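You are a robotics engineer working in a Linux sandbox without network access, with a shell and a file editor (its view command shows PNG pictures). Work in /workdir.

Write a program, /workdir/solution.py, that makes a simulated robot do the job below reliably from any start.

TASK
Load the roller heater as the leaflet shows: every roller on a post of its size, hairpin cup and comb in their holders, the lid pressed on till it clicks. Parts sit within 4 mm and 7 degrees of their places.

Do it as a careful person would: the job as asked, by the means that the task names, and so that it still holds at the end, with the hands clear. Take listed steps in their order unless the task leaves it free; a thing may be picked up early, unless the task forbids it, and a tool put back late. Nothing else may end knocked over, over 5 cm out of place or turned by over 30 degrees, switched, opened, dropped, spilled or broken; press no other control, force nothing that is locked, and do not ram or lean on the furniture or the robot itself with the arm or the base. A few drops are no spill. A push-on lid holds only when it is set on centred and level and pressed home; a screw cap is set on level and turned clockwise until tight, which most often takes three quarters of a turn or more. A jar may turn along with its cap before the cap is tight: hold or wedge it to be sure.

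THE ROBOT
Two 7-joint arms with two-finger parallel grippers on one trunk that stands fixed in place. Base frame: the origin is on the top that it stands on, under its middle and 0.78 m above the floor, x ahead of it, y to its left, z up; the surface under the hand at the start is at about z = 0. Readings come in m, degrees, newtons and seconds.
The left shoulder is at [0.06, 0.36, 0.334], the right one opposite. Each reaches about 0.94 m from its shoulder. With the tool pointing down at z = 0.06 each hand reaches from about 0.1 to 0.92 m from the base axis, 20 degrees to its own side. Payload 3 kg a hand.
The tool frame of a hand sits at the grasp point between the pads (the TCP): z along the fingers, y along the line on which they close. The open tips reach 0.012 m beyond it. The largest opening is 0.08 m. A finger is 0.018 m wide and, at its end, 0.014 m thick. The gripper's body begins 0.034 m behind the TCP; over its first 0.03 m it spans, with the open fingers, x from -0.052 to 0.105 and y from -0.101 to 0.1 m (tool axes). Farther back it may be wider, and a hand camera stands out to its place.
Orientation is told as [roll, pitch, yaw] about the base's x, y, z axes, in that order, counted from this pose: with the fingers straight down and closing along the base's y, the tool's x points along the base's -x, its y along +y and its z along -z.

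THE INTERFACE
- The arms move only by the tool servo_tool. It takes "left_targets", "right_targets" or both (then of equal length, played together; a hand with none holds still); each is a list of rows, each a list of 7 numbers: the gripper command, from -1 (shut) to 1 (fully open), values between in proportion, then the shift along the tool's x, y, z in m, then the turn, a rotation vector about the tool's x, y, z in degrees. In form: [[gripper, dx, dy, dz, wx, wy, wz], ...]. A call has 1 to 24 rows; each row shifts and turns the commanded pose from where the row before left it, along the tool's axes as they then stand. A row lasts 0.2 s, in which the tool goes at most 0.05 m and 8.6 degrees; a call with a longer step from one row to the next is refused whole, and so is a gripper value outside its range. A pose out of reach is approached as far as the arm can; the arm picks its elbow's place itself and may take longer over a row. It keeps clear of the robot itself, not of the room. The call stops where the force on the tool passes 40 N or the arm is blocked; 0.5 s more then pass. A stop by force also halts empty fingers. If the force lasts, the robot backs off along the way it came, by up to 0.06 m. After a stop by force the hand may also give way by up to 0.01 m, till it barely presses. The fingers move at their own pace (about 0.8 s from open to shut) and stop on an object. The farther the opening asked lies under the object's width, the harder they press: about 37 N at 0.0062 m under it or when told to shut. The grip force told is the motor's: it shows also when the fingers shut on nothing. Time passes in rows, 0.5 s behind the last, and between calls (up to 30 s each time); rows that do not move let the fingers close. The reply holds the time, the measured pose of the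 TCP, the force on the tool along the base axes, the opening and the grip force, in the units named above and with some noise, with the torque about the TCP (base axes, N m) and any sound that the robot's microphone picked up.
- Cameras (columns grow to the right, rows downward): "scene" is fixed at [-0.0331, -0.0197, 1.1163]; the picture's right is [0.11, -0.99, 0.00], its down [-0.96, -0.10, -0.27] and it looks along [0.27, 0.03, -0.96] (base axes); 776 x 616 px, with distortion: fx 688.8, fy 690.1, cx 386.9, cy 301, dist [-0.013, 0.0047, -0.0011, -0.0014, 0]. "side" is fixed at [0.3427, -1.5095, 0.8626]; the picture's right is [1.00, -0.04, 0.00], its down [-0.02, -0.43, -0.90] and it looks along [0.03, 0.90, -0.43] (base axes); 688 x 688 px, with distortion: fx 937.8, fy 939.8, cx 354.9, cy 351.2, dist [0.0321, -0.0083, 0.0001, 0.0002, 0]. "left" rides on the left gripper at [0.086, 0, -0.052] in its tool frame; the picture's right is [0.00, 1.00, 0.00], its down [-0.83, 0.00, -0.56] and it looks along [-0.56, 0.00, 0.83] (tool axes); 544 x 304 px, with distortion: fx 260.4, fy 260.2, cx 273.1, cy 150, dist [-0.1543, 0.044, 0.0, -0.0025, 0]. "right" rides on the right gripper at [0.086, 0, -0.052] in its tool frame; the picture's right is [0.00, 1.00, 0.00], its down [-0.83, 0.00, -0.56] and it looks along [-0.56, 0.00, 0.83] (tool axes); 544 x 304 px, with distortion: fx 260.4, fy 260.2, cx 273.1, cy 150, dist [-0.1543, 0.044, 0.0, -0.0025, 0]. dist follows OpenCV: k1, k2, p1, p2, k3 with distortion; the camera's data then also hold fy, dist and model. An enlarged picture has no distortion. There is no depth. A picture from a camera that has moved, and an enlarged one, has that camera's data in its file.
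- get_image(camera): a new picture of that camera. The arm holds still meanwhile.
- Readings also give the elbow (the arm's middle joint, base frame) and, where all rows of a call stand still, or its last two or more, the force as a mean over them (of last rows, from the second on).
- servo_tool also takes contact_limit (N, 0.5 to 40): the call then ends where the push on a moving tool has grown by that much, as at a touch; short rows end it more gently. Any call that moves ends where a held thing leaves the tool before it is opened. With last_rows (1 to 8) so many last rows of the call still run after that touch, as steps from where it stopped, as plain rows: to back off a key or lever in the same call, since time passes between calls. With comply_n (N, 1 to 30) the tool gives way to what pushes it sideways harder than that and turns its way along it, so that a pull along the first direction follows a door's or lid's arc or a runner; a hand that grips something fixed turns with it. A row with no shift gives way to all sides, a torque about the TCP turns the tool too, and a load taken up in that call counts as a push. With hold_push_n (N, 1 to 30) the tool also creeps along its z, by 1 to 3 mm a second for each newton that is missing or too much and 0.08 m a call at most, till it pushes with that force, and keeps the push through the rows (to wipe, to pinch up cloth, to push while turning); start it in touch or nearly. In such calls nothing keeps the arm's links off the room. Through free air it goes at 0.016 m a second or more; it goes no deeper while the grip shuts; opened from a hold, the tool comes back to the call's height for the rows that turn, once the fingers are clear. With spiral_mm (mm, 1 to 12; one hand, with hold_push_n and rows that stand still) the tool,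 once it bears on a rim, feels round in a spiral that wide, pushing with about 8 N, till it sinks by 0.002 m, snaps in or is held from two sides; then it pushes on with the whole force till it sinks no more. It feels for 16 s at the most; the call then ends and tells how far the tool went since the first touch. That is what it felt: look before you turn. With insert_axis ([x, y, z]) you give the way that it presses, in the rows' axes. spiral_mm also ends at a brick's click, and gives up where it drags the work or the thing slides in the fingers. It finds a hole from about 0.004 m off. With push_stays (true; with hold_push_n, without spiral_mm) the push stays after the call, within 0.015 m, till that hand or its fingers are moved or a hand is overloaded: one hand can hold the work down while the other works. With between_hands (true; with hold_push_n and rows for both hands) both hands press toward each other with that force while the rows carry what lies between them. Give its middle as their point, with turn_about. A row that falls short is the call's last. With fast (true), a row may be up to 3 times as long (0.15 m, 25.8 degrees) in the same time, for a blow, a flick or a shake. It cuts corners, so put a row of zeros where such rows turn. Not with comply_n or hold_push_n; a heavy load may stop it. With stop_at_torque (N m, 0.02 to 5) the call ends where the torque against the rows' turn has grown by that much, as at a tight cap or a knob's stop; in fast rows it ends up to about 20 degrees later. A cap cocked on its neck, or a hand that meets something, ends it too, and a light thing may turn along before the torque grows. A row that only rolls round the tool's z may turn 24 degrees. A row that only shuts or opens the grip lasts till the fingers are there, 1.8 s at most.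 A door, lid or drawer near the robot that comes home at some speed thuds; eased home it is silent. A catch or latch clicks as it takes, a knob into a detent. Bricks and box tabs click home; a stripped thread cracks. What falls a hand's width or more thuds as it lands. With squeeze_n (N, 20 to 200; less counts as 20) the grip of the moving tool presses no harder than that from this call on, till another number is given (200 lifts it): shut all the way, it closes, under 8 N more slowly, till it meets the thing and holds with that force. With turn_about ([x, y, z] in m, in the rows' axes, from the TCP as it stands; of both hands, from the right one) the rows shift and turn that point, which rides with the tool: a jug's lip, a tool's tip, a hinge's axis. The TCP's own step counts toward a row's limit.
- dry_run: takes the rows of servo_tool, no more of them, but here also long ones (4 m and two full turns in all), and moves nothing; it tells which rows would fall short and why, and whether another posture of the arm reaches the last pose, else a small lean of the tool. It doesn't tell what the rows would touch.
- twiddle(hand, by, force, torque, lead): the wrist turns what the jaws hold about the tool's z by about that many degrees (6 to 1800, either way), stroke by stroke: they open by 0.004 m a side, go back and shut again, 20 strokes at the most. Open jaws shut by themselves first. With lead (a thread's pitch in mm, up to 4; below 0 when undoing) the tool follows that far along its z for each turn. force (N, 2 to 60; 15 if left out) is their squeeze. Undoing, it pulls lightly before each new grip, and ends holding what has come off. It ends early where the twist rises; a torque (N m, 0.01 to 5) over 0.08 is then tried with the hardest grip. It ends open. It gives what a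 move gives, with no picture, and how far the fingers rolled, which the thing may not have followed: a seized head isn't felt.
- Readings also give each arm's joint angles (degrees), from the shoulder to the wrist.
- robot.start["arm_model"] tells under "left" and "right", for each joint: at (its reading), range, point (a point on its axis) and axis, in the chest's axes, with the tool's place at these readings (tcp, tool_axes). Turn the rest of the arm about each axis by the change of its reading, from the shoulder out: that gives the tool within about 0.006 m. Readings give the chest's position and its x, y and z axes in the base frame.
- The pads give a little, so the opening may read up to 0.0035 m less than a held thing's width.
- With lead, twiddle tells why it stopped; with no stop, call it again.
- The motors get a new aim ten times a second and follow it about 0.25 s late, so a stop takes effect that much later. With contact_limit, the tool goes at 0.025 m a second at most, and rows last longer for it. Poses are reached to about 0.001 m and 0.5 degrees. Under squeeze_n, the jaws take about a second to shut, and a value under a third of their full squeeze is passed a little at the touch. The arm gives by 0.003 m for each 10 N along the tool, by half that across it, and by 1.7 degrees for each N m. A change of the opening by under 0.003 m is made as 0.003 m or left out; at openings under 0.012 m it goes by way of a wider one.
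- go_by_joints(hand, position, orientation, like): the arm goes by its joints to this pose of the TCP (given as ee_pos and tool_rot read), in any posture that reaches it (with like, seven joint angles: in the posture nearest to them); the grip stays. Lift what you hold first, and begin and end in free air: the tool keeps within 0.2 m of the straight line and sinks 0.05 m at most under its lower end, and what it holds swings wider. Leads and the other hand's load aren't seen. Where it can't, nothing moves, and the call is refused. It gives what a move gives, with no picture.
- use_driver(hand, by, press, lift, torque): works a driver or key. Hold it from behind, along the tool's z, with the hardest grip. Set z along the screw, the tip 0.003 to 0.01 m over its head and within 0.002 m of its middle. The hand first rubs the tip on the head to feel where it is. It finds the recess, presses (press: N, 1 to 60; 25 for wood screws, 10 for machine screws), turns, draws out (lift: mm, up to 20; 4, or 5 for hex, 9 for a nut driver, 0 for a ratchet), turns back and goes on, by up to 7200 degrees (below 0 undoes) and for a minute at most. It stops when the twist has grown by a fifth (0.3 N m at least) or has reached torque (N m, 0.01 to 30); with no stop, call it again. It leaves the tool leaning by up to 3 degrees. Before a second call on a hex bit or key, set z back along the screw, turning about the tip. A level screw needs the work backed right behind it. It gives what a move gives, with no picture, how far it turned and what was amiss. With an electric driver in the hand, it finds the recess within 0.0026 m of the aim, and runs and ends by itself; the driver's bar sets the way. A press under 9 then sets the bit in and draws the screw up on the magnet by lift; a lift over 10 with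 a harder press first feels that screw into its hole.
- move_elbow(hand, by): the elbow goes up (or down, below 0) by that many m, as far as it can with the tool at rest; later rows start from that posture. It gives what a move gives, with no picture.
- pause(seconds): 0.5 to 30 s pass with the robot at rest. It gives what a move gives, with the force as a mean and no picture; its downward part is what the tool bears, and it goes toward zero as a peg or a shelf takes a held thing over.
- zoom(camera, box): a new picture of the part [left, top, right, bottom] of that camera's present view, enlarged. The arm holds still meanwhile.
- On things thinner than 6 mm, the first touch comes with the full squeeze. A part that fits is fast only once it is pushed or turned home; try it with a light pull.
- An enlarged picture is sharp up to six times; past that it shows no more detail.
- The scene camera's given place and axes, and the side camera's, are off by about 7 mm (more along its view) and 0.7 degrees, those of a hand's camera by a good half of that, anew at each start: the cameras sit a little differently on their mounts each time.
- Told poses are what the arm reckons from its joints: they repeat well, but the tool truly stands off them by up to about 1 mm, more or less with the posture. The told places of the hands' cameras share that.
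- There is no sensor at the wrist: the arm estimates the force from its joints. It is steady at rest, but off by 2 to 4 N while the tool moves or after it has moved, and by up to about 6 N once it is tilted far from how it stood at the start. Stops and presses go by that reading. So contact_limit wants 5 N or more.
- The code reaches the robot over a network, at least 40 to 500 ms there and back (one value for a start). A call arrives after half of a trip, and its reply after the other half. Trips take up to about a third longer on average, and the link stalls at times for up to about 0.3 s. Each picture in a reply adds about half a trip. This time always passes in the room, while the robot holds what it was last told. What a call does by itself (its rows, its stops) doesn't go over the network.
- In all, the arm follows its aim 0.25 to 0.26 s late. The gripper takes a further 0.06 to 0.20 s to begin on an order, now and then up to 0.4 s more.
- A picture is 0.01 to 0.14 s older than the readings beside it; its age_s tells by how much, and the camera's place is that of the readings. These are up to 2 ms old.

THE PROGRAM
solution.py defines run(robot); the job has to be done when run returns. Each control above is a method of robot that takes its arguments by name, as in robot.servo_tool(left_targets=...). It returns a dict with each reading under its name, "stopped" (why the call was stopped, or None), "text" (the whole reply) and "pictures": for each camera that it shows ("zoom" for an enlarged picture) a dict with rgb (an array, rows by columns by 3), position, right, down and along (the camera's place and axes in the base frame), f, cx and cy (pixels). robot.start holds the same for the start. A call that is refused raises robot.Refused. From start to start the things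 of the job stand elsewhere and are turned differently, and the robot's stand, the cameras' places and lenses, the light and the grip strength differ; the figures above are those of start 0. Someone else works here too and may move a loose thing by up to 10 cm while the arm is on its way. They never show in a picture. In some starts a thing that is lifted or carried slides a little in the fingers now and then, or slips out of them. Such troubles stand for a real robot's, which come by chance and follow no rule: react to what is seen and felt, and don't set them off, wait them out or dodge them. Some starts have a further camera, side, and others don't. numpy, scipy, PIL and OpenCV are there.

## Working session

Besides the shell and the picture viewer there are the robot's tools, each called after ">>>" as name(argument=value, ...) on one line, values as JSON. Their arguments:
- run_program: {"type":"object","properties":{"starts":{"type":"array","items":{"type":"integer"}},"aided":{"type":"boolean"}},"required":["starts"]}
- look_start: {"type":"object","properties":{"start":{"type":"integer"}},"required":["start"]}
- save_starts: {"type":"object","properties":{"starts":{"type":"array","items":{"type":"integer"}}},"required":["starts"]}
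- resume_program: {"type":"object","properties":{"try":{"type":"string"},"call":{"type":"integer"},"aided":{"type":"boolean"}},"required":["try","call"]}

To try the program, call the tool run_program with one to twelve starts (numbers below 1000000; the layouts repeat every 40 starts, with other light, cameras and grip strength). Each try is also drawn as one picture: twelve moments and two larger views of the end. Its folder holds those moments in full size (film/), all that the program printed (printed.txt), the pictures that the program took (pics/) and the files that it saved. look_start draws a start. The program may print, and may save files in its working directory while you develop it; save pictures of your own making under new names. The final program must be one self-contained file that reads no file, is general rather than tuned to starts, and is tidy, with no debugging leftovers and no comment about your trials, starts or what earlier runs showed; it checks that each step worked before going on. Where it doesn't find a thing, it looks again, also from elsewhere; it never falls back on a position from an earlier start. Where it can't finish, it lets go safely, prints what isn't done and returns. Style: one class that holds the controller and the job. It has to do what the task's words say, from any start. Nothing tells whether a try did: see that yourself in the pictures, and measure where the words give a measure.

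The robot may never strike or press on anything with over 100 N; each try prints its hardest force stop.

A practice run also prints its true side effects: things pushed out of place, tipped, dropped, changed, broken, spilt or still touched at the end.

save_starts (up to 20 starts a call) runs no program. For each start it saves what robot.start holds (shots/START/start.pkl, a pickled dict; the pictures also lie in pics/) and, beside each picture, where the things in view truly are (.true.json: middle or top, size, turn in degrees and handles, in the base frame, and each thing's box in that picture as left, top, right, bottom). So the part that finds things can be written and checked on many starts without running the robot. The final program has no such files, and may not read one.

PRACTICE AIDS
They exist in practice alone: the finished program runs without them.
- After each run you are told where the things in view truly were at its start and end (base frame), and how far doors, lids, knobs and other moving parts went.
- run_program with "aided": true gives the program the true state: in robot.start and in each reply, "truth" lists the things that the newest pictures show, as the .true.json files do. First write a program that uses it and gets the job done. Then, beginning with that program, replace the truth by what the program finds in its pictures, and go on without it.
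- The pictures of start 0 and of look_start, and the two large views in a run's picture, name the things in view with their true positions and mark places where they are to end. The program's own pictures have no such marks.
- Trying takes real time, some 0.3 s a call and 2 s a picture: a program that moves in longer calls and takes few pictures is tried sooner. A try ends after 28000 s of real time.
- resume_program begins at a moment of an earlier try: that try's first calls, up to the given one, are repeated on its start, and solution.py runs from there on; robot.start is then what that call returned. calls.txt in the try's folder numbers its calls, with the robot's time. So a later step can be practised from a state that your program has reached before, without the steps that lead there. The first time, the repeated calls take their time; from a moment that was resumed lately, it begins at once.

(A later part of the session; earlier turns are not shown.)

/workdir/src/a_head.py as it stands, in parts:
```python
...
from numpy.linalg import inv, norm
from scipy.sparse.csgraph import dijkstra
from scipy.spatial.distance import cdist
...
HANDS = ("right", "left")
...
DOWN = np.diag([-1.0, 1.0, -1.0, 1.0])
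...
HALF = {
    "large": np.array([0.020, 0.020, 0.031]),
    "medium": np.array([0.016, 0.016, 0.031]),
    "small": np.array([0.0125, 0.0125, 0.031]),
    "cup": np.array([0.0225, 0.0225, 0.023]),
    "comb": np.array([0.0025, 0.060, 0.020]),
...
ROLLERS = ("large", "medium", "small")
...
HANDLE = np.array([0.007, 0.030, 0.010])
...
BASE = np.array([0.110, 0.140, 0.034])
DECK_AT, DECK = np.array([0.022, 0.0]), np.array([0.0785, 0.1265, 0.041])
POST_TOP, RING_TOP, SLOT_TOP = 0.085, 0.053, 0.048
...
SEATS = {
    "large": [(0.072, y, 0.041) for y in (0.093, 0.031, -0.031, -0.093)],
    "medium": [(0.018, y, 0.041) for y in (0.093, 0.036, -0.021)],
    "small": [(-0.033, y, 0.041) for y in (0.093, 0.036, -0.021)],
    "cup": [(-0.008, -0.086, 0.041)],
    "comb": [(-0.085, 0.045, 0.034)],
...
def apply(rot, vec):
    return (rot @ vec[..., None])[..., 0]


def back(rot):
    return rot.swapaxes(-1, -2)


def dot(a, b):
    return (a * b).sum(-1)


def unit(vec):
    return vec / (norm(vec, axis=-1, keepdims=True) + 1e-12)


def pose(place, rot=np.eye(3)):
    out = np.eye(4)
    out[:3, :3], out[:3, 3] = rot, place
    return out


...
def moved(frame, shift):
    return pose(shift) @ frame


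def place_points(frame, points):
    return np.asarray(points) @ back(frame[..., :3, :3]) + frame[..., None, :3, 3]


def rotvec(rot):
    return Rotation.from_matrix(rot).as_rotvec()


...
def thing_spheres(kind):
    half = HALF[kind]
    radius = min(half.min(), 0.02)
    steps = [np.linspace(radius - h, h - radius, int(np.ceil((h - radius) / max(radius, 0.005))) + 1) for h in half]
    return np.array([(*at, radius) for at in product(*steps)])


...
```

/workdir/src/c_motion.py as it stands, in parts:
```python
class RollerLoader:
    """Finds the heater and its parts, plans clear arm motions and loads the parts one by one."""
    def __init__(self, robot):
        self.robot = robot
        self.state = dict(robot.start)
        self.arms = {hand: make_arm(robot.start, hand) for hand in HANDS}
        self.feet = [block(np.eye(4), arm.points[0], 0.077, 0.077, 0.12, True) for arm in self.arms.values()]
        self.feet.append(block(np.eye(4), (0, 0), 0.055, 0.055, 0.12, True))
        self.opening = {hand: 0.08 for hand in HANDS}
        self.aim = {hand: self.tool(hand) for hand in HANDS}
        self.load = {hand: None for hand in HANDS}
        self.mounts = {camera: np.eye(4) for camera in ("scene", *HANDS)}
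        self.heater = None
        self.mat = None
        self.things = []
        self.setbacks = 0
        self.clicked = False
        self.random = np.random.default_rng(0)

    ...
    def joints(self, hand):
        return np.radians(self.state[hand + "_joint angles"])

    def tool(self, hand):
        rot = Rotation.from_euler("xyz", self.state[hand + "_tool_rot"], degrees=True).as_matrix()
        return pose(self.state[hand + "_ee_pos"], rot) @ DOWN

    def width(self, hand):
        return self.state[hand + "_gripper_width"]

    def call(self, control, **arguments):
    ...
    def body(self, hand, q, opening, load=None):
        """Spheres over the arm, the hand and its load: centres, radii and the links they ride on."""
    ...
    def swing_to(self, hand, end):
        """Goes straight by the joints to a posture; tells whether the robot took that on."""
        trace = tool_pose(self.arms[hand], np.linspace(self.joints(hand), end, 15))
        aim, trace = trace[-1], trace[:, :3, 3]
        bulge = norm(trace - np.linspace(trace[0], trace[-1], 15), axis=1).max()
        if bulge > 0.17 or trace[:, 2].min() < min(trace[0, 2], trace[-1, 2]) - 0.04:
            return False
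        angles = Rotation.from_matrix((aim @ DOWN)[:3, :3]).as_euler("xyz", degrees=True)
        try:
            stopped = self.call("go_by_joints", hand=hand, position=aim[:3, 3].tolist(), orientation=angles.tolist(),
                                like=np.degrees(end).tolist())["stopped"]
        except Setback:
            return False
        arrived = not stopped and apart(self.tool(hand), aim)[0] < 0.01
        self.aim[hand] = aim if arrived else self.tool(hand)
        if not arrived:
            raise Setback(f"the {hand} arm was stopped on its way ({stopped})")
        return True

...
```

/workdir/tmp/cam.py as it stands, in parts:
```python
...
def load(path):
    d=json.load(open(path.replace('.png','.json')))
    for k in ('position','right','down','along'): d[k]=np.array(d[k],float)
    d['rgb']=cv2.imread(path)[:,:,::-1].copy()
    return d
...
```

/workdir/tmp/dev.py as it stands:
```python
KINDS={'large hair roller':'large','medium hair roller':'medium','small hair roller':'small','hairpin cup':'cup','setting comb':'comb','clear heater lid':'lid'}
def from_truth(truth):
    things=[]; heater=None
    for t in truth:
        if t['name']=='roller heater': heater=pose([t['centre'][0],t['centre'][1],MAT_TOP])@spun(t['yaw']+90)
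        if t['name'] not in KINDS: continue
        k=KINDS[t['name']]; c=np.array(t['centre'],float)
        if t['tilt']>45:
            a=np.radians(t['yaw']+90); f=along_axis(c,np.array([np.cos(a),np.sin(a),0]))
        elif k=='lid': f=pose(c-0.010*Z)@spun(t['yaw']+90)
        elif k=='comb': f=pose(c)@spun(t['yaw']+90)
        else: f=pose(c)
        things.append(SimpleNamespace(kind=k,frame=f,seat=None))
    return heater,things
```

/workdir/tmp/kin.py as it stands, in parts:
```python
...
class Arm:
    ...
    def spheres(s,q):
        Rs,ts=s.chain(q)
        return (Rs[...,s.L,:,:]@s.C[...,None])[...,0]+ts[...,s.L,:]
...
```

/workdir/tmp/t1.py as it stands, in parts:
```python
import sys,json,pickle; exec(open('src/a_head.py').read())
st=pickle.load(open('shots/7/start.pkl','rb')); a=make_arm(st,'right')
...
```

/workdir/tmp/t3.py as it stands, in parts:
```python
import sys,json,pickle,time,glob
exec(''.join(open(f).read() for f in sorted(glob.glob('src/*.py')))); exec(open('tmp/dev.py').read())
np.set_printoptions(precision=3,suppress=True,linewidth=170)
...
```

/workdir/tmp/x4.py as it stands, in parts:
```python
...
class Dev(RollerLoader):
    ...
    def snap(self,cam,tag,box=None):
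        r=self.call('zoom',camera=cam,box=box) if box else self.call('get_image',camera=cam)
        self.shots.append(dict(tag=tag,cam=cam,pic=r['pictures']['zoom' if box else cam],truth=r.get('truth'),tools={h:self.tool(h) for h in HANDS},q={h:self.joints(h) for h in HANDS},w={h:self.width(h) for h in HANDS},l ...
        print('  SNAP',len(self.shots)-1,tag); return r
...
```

View /workdir/tmp/m0.png

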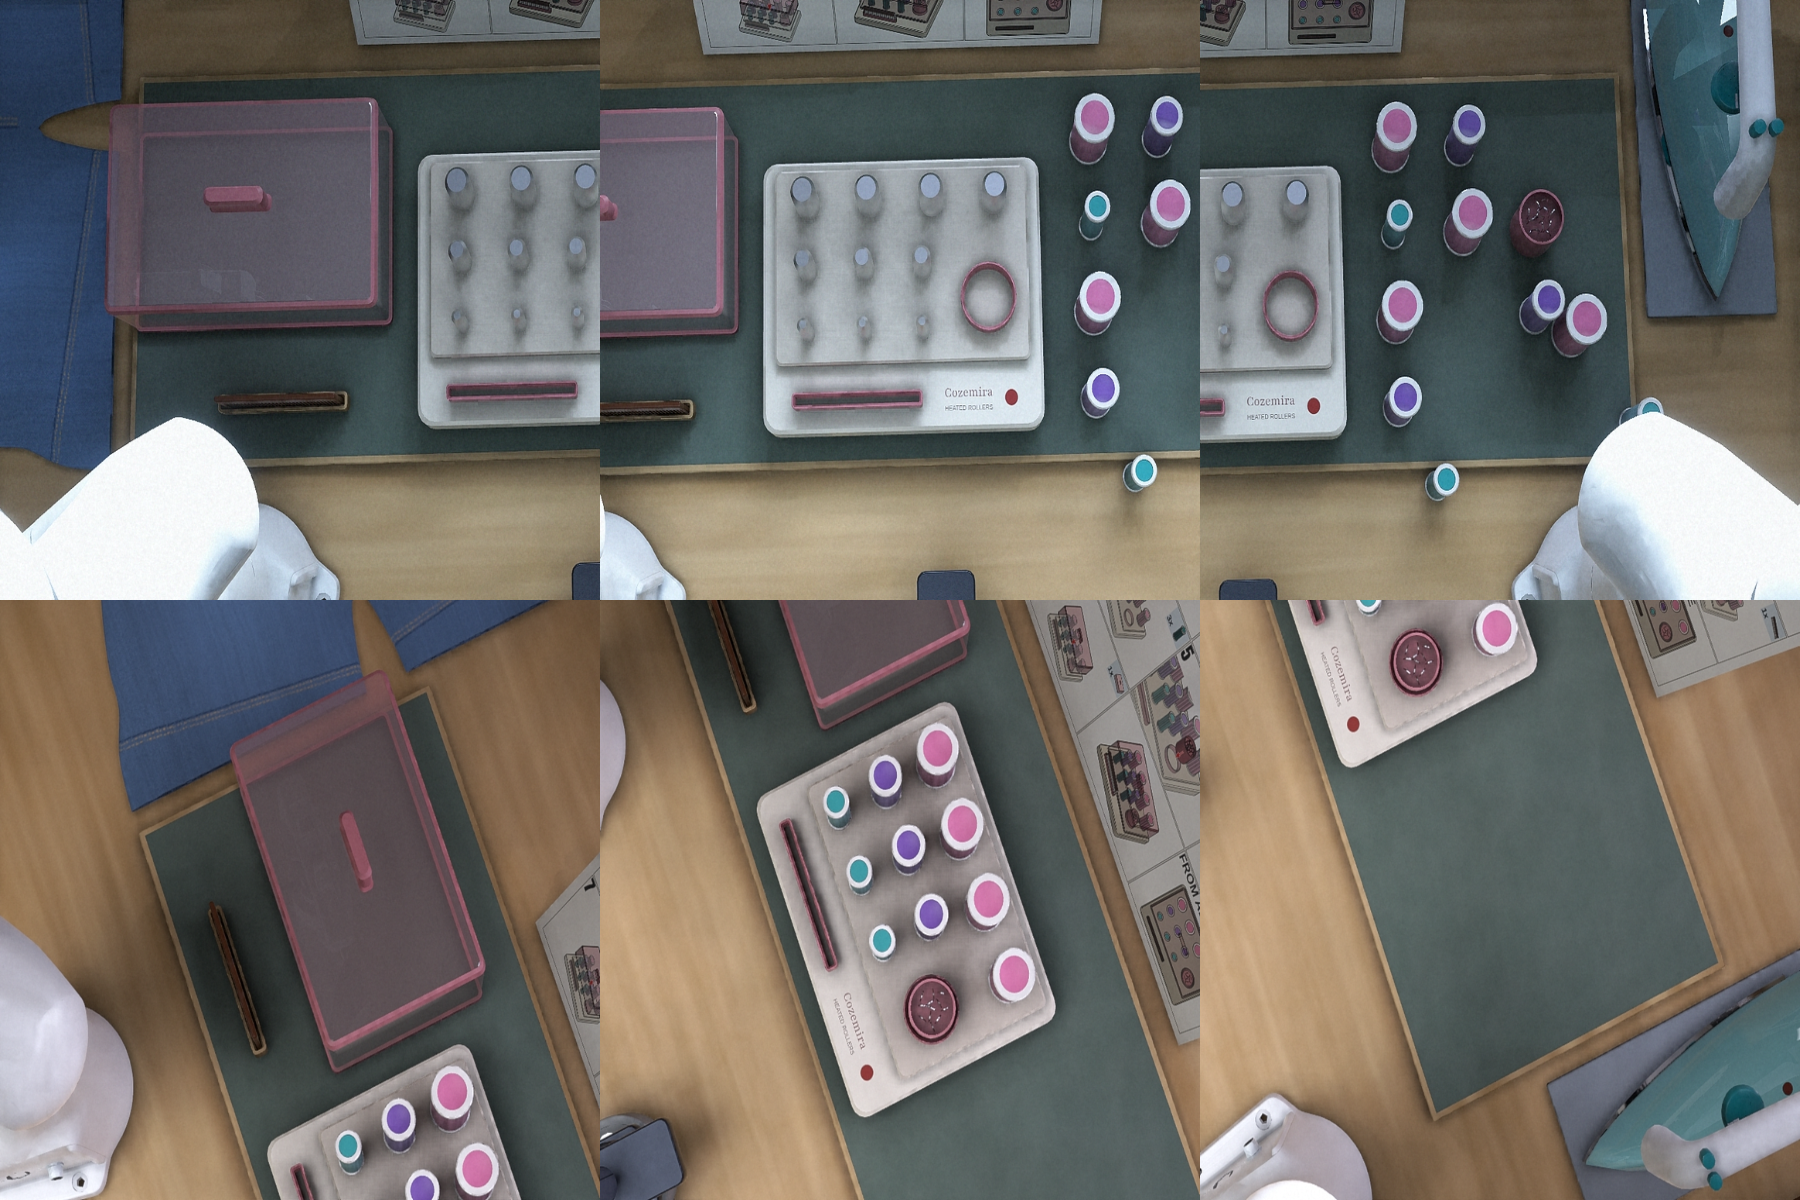

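```bash
cd /workdir && python - <<'E'
import pickle,numpy as np
S=pickle.load(open('runs/013_start17/shots.pkl','rb'))
for i in (10,11,12,13): p=S[i]['pic']; print(p['position'],p['right'],p['along'],p['f'],p['cx'],p['cy'],p.get('fy'),p.get('dist'))
s=open('src/a_head.py').read()
s=s.replace('''from scipy.sparse''','''from scipy.ndimage import gaussian_filter1d
from scipy.sparse''')
open('src/a_head.py','w').write(s)
E
cat > src/b_vision.py <<'E'
# ---------------------------------------------------------------- what things look like

# Each colour has a mix of red, green and blue in which it stands out, a range of hues and a least saturation.
COLOURS = {
    "pink": ((0.5, -1, 0.5), (15, 50), 0.3),
    "purple": ((0.3, -1, 0.7), (50, 95), 0.35),
    "teal": ((-1, 0.6, 0.4), (155, 200), 0.55),
    "rose": ((0.75, -1, 0.25), (0, 50), 0.2),
    "red": ((1, -0.7, -0.3), (-25, 20), 0.5),
    "brown": ((1, -0.7, -0.3), (-55, -5), 0.3),
    "white": ((0.15, 0.15, 0.15), (-90, 270), 0.0),
}
SOLID, BAND, FACE = (0, 0, 0), (0.2, 2, 2), (2, 2, 0.2)


def prism(colour, at, half, corner, low, high, limits=SOLID, hole=False, footless=False):
    """An upright piece with rounded corners.

    Its side, bottom and top show the colour when they face the eye by more than their limits."""
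    half = np.broadcast_to(half, 2)
    count = 4 * int(np.clip(corner / 0.003, 1, 7))
    angles = (np.arange(count) + 0.5) * 2 * np.pi / count
    normals = np.column_stack([np.cos(angles), np.sin(angles)])
    rim = np.sign(normals) * (half - corner) + corner * normals
    for normal in np.array([[1, 0], [0, 1], [-1, 0], [0, -1]]):
        length = np.abs(normal[::-1]) @ half - corner
        steps = np.linspace(-length, length, int(np.ceil(np.sqrt(length / 0.0005))) + 2)[1:-1]
        rim = np.vstack([rim, normal * half + steps[:, None] * normal[::-1]])
        normals = np.vstack([normals, np.tile(normal, (len(steps), 1))])
    rim, normals = (np.pad(flat, ((0, 0), (0, 1))) for flat in (rim + at[:2], -normals if hole else normals))
    return SimpleNamespace(colour=colour, middle=np.array([*at[:2], high]), rim=rim, normals=normals, low=low, high=high,
                           limits=limits, footless=footless, tall=high - low > 0.015 and not hole)


def roller_look(colour, disc, barrel):
    return [prism(colour, (0, 0), disc, disc, 0.031, 0.031, FACE), prism(colour, (0, 0), barrel, barrel, -0.027, 0.027, BAND)]


LOOKS = {
    "large": roller_look("pink", 0.014, 0.019),
    "medium": roller_look("purple", 0.011, 0.015),
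    "small": roller_look("teal", 0.0085, 0.0115),
    "cup": [prism("rose", (0, 0), 0.0225, 0.0225, -0.023, 0.023)],
    "comb": [prism("brown", (0, 0), (0.0025, 0.06), 0.001, -0.005, 0.02, footless=True)],
    "lid": [prism("rose", (0, 0), HANDLE[:2], 0.005, 0.0425, 0.0625),
            prism("rose", (0, 0), HALF["lid"][:2], 0.008, -0.0425, 0.0425)],
    "heater": [prism("red", (-0.085, -0.107), 0.006, 0.006, BASE[2], BASE[2], FACE),
               prism("white", (0, 0), BASE[:2], 0.015, 0, BASE[2]),
               prism("rose", SEATS["comb"][0], (0.0065, 0.064), 0.001, BASE[2], SLOT_TOP),
               prism("rose", SEATS["cup"][0], 0.0275, 0.0275, DECK[2], RING_TOP),
               prism("rose", SEATS["cup"][0], 0.0245, 0.0245, DECK[2], RING_TOP, hole=True)],
}


def contour(kind, frames, eye):
    """Where the colours of a thing end as seen from the eye: points, outward directions, which of them show, pieces."""
    eye = apply(back(frames[..., :3, :3]), eye - frames[..., :3, 3])[..., None, :]
    edges = []
    for index, piece in enumerate(LOOKS[kind]):
        for height, cap, limit in ((piece.low, -Z, piece.limits[1]), (piece.high, Z, piece.limits[2]))[piece.footless:]:
            points = piece.rim + height * Z
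            sight = unit(eye - points)
            side = dot(sight, piece.normals) > piece.limits[0]
            edges.append((points, np.cross(Z, piece.normals), np.where(side[..., None], cap, piece.normals),
                          side != (sight @ cap > limit), index))
        if piece.tall:
            ray, inward = (piece.rim - eye) * [1, 1, 0], piece.middle - eye
            bearing = np.cross(inward, ray)[..., 2] / (dot(inward, ray) + 1e-12)
            ends = np.repeat(np.stack([bearing.argmin(-1), bearing.argmax(-1)], -1), 5, -1)
            points = piece.rim[ends] + np.tile(np.linspace(piece.low, piece.high, 7)[1:-1], 2)[:, None] * Z
            edges.append((points, Z, piece.rim[ends] - piece.middle * [1, 1, 0], np.abs(unit(eye - points)[..., 2]) < 0.96, index))
    points, tangents, outward = (np.concatenate([np.broadcast_to(edge[k], edge[3].shape + (3,)) for edge in edges], -2)
                                 for k in range(3))
    across = unit(np.cross(tangents, eye - points))
    across *= np.sign(dot(across, outward))[..., None]
    return (place_points(frames, points), across @ back(frames[..., :3, :3]), np.concatenate([e[3] for e in edges], -1),
            np.concatenate([np.full(edge[3].shape[-1], edge[4]) for edge in edges]))


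def mixes(kind):
    return np.array([COLOURS[piece.colour][0] for piece in LOOKS[kind]])


def has_colour(rgb, colour):
    _, (first, last), least = COLOURS[colour]
    red, green, blue = np.moveaxis(np.log(rgb + 6), -1, 0)
    hue = np.degrees(np.arctan2(blue - green, red - green))
    return ((hue - first) % 360 <= last - first) & (np.hypot(red - green, blue - green) >= least)


def pixels(view, points):
    """Where points lie in a picture."""
    local = (points - view.frame[:3, 3]) @ view.frame[:3, :3]
    x, y = (local[..., k] / np.maximum(local[..., 2], 1e-3) for k in (0, 1))
    k1, k2, p1, p2, k3 = view.dist
    r2 = np.minimum(x * x + y * y, 3)
    gain = 1 + r2 * (k1 + r2 * (k2 + r2 * k3))
    x, y = np.clip(x, -3, 3), np.clip(y, -3, 3)
    bent = [x * gain + 2 * p1 * x * y + p2 * (r2 + 2 * x * x), y * gain + p1 * (r2 + 2 * y * y) + 2 * p2 * x * y]
    return np.stack(bent, -1) * view.focus + view.centre


def colours_at(view, points):
    """The picture's colours at points, and whether these lie inside it."""
    spots = pixels(view, points).astype(np.float32)
    rgb = cv2.remap(view.rgb, spots.reshape(len(spots), -1, 2), None, cv2.INTER_LINEAR, borderMode=cv2.BORDER_REPLICATE)
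    inside = ((spots > 1) & (spots < np.array(view.rgb.shape[1::-1]) - 2)).all(-1)
    return rgb.reshape(points.shape) / view.white, inside


def hidden(eye, points, balls):
    """Which points lie behind one of the spheres."""
    rays, centres = points - eye, balls[:, :3] - eye
    depth = unit(rays) @ centres.T
    return ((dot(centres, centres) - depth ** 2 < balls[:, 3] ** 2) & (depth > balls[:, 3] + 0.01)
            & (depth < norm(rays, axis=1)[:, None])).any(1)


def edge_marks(view, kind, frames, offset):
    """For each contour point of a thing at these frames: how well the picture bears it out, and the colour within."""
    points, across, shown, pieces = contour(kind, frames, view.frame[:3, 3])
    (inner, inside), (outer, _) = (colours_at(view, points + sign * offset * across) for sign in (-1, 1))
    contrast = dot(inner - outer, mixes(kind)[pieces]) / ((inner + outer).mean(-1) / 2 + 15)
    return SimpleNamespace(points=points, shown=shown, inside=inside, pieces=pieces, inner=inner,
                           marks=np.clip(contrast / 0.08 - 0.5, 0, 1))


def edge_matches(view, kind, frame, reach, balls):
    """Contour points of a thing, each with the plane through the eye in which the picture shows that edge."""
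    eye, step = view.frame[:3, 3], 0.00035
    points, across, shown, pieces = contour(kind, frame, eye)
    offsets = step * np.arange(-int(reach / step) - 6, int(reach / step) + 7)
    rgb, inside = colours_at(view, points[:, None] + offsets[:, None] * across[:, None])
    blur = max(2.0, 0.7 * norm(frame[:3, 3] - eye) / view.focus[0] / step)
    drop = -2.5 * blur * gaussian_filter1d(dot(rgb, mixes(kind)[pieces][:, None]), blur, order=1, mode="nearest")
    contrast = drop / (gaussian_filter1d(rgb.mean(-1), 2 * blur, mode="nearest") + 15)
    peaks = (drop > np.roll(drop, 1, 1)) & (drop >= np.roll(drop, -1, 1)) & (np.abs(offsets) <= reach) & inside
    merit = peaks * (contrast > 0.06) * np.minimum(contrast, 0.3) * (1 - 0.6 * np.abs(offsets) / reach)
    good = np.flatnonzero(shown & (merit.max(1) > 0) & ~hidden(eye, points, balls))
    k = merit[good].argmax(1)
    before, at, after = (drop[good, k + i] for i in (-1, 0, 1))
    found = offsets[k] + step * (after - before) / (2 * (2 * at - before - after))
    ray = unit(points[good] + found[:, None] * across[good] - eye)
    return points[good], unit(across[good] - ray * dot(ray, across[good])[:, None]), pieces[good]


def nudge(change):
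    return pose(change[:3], Rotation.from_rotvec(change[3:]).as_matrix())


E
cat > src/e_sight.py <<'E'
    # ------------------------------------------------------------ pictures and fitting

    def as_view(self, camera, picture):
        balls = [np.column_stack(self.body(hand, self.joints(hand), self.width(hand))[:2]) for hand in HANDS]
        told = pose(picture["position"], Rotation.from_matrix(
            np.column_stack([picture[axis] for axis in ("right", "down", "along")])).as_matrix())
        return SimpleNamespace(camera=camera, told=told, frame=told @ self.mounts[camera], white=self.whites[camera],
                               rgb=cv2.GaussianBlur(np.asarray(picture["rgb"], np.float32), (0, 0), 0.7),
                               focus=np.array([picture["f"], picture.get("fy", picture["f"])]),
                               centre=np.array([picture["cx"], picture["cy"]]), dist=picture.get("dist", np.zeros(5)),
                               robot=np.vstack(balls))

    def look(self, camera):
        return self.as_view(camera, self.call("get_image", camera=camera)["pictures"][camera])

    def screens(self, view, thing):
        """Spheres over all that may hide the thing in a view."""
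        balls = [view.robot]
        for other in self.things:
            holder = next((hand for hand in HANDS if self.load[hand] and self.load[hand].thing is other), None)
            frame = self.tool(holder) @ self.load[holder].grip if holder else other.frame
            if other is not thing:
                balls.append(thing_spheres(other.kind))
                balls[-1][:, :3] = place_points(frame, balls[-1][:, :3])
        return np.vstack(balls)

    def judge(self, thing, frame, views):
        """How well the views bear out the thing at this frame, and how much of it the best of them shows."""
        marks, colours, seen = [], [], 0
        for view in views:
            edge = edge_marks(view, thing.kind, frame, 0.0014)
            used = edge.shown & edge.inside & ~hidden(view.frame[:3, 3], edge.points, self.screens(view, thing))
            marks.append(edge.marks[used])
            colours.append(edge.inner[used & ((edge.pieces == 0) | (thing.kind in ROLLERS))])
            seen = max(seen, used.sum() / max(edge.shown.sum(), 1))
        marks, colours = np.concatenate(marks), np.concatenate(colours)
        tinted = not len(colours) or has_colour(np.median(colours, 0), LOOKS[thing.kind][0].colour)
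        return marks.mean() * (1 if tinted or thing.kind == "heater" else 0.3) if len(marks) else 0, seen

    def fit(self, thing, frame, views, spread, reach, axes=np.eye(3), cameras=()):
        """Moves the frame until the thing's contour lies on the edges in the views.

        The spread tells how far it may shift along and turn about the axes. The mounts of the given cameras are fitted too."""
        spread = np.concatenate([spread, *(MOUNT_SPREAD[camera == "scene"] for camera in cameras)])
        total, screens = np.zeros(len(spread)), [self.screens(view, thing) for view in views]
        for width in np.geomspace(reach, 0.0015, 5):
            rows, misses, noises = [], [], []
            for view, balls in zip(views, screens):
                points, normals, _ = edge_matches(view, thing.kind, frame, width, balls)
                rays, rot = points - view.frame[:3, 3], view.frame[:3, :3]
                blocks = [normals @ axes, np.cross(points - frame[:3, 3], normals) @ axes]
                for camera in cameras:
                    blocks += [-(camera == view.camera) * part @ rot for part in (normals, np.cross(rays, normals))]
                rows.append(np.hstack(blocks) * spread)
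                misses.append(dot(normals, rays))
                noises.append(0.0005 + norm(rays, axis=1) / view.focus[0])
            rows, misses, noises = (np.concatenate(part) for part in (rows, misses, noises))
            change = np.zeros(len(spread))
            for scale in np.geomspace(width, width / 4, 6):
                weights = 1 / (1 + ((misses + rows @ change) / scale) ** 2) ** 2 / noises ** 2
                change = -np.linalg.solve(rows.T * weights @ rows + np.eye(len(spread)), rows.T * weights @ misses + total)
            total += change
            change *= spread
            around = pose(frame[:3, 3], axes)
            frame = around @ nudge(change[:6]) @ inv(around) @ frame
            for i, camera in enumerate(cameras, 1):
                self.mounts[camera] = self.mounts[camera] @ nudge(change[6 * i:6 * i + 6])
            for view in views:
                view.frame = view.told @ self.mounts[view.camera]
        return frame

E
python - <<'E'
s=open('/workdir/src/b_vision.py').read()
s=s.replace('''SOLID, BAND''','''MOUNT_SPREAD = np.repeat([[0.004, 0.008], [0.008, 0.013]], 3, axis=1)
SOLID, BAND''')
open('/workdir/src/b_vision.py','w').write(s)
s=open('/workdir/src/e_sight.py').read()
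s=s.replace('MOUNT_SPREAD[camera == "scene"]','MOUNT_SPREAD[int(camera == "scene")]').replace('-(camera == view.camera) * part @ rot','-part @ rot * (camera == view.camera)')
open('/workdir/src/e_sight.py','w').write(s)
s=open('/workdir/src/c_motion.py').read()
s=s.replace('''        self.heater = None
''','''        self.whites = {camera: np.ones(3) for camera in self.mounts}
        self.heater = None
''')
open('/workdir/src/c_motion.py','w').write(s)
E
cat > tmp/v.py <<'E'
import sys,json,pickle,time,glob
exec(''.join(open(f).read() for f in sorted(glob.glob('src/*.py')))); exec(open('tmp/dev.py').read())
np.set_printoptions(precision=2,suppress=True,linewidth=190)
def loader(s):
    return RollerLoader(SimpleNamespace(start=pickle.load(open(f'shots/{s%40}/start.pkl','rb'))))
def at(R,shot):
    for h in HANDS:
        R.state[h+'_joint angles']=np.degrees(shot['q'][h]); R.state[h+'_gripper_width']=shot['w'][h]; T=shot['tools'][h]
        R.state[h+'_ee_pos']=T[:3,3]; R.state[h+'_tool_rot']=Rotation.from_matrix((T@DOWN)[:3,:3]).as_euler('xyz',degrees=True)
    return R.as_view(shot['cam'],shot['pic'])
def draw(view,items,k=2,R=None):
    im=cv2.resize(np.clip(view.rgb[:,:,::-1]*1.2,0,255).astype(np.uint8),None,fx=k,fy=k,interpolation=cv2.INTER_CUBIC)
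    for t,f in items:
        e=edge_marks(view,t.kind,f,.0014); hid=hidden(view.frame[:3,3],e.points,R.screens(view,t)) if R else e.shown*False
        for p,m,h in zip(pixels(view,e.points[e.shown]),e.marks[e.shown],hid[e.shown]):
            if abs(p).max()<3000: cv2.circle(im,tuple(int(v) for v in (((p+.5)*k-.5)*8)),10,(255,128,0) if h else (0,255,0) if m>.5 else (0,0,255),-1,cv2.LINE_AA,3)
    return im
def delta(a,b): return np.r_[(a[:3,3]-b[:3,3])*1000,np.degrees(rotvec(a[:3,:3]@b[:3,:3].T))]
HEAT=SimpleNamespace(kind='heater')
E
cat > tmp/v1.py <<'E'
exec(open('tmp/v.py').read())
for s in (17,21):
    S=pickle.load(open(f'runs/013_start{s}/shots.pkl','rb')); R=loader(s); H,R.things=from_truth(S[10]['truth'])
    V=[at(R,x) for x in S[:10]]; t=time.time()
    F=R.fit(HEAT,moved(H,[.004,-.003,0]),V,np.array([.03,.03,1e-4,1e-4,1e-4,.05]),.014,cameras=HANDS)
    print(s,delta(F,H),{h:delta(R.mounts[h],np.eye(4)) for h in HANDS},[round(R.judge(HEAT,F,[v])[0],2) for v in V],time.time()-t)
cv2.imwrite('tmp/m0.png',np.vstack([np.hstack([draw(V[i],[(HEAT,F)],2,R)[:,130:1000] for i in r]) for r in ((0,1),(3,4),(7,8))]))
E
python tmp/v1.py
```

```text
[ 0.2982 -0.0195  1.1513] [ 0.9248 -0.3805  0.    ] [ 0.0304  0.0738 -0.9968] 538.4 386.9 301.0 539.4 [-0.013   0.0047 -0.0011 -0.0014  0.    ]
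[ 0.2982 -0.0195  1.1513] [ 0.9248 -0.3805  0.    ] [ 0.0304  0.0738 -0.9968] 1466.8 522.1 708.0 None None
[ 0.2982 -0.0195  1.1513] [ 0.9248 -0.3805  0.    ] [ 0.0304  0.0738 -0.9968] 1435.4 375.3 351.4 None None
[ 0.2982 -0.0195  1.1513] [ 0.9248 -0.3805  0.    ] [ 0.0304  0.0738 -0.9968] 1398.6 227.7 -2.7 None None
17 [-0.42 -0.71  0.   -0.   -0.    0.26] {'right': array([-1.79,  1.69,  3.94,  0.06, -0.01,  0.17]), 'left': array([-3.61,  2.41,  0.56, -0.02, -0.27, -0.04])} [np.float64(0.85), np.float64(0.83), np.float64(0.72), np.float64(0.83), np.float64(0.59), np.float64(0.9), np.float64(0.87), np.float64(0.78), np.float64(0.83), np.float64(0.61)] 0.2201828956604004
21 [ 0.32 -0.64 -0.01 -0.   -0.    0.28] {'right': array([ 1.39, -0.72, -3.91,  0.02,  0.25,  0.24]), 'left': array([ 0.83, -0.07, -4.29, -0.06,  0.02, -0.14])} [np.float64(0.87), np.float64(0.86), np.float64(0.87), np.float64(0.87), np.float64(0.65), np.float64(0.91), np.float64(0.9), np.float64(0.86), np.float64(0.86), np.float64(0.64)] 0.2118213176727295
```

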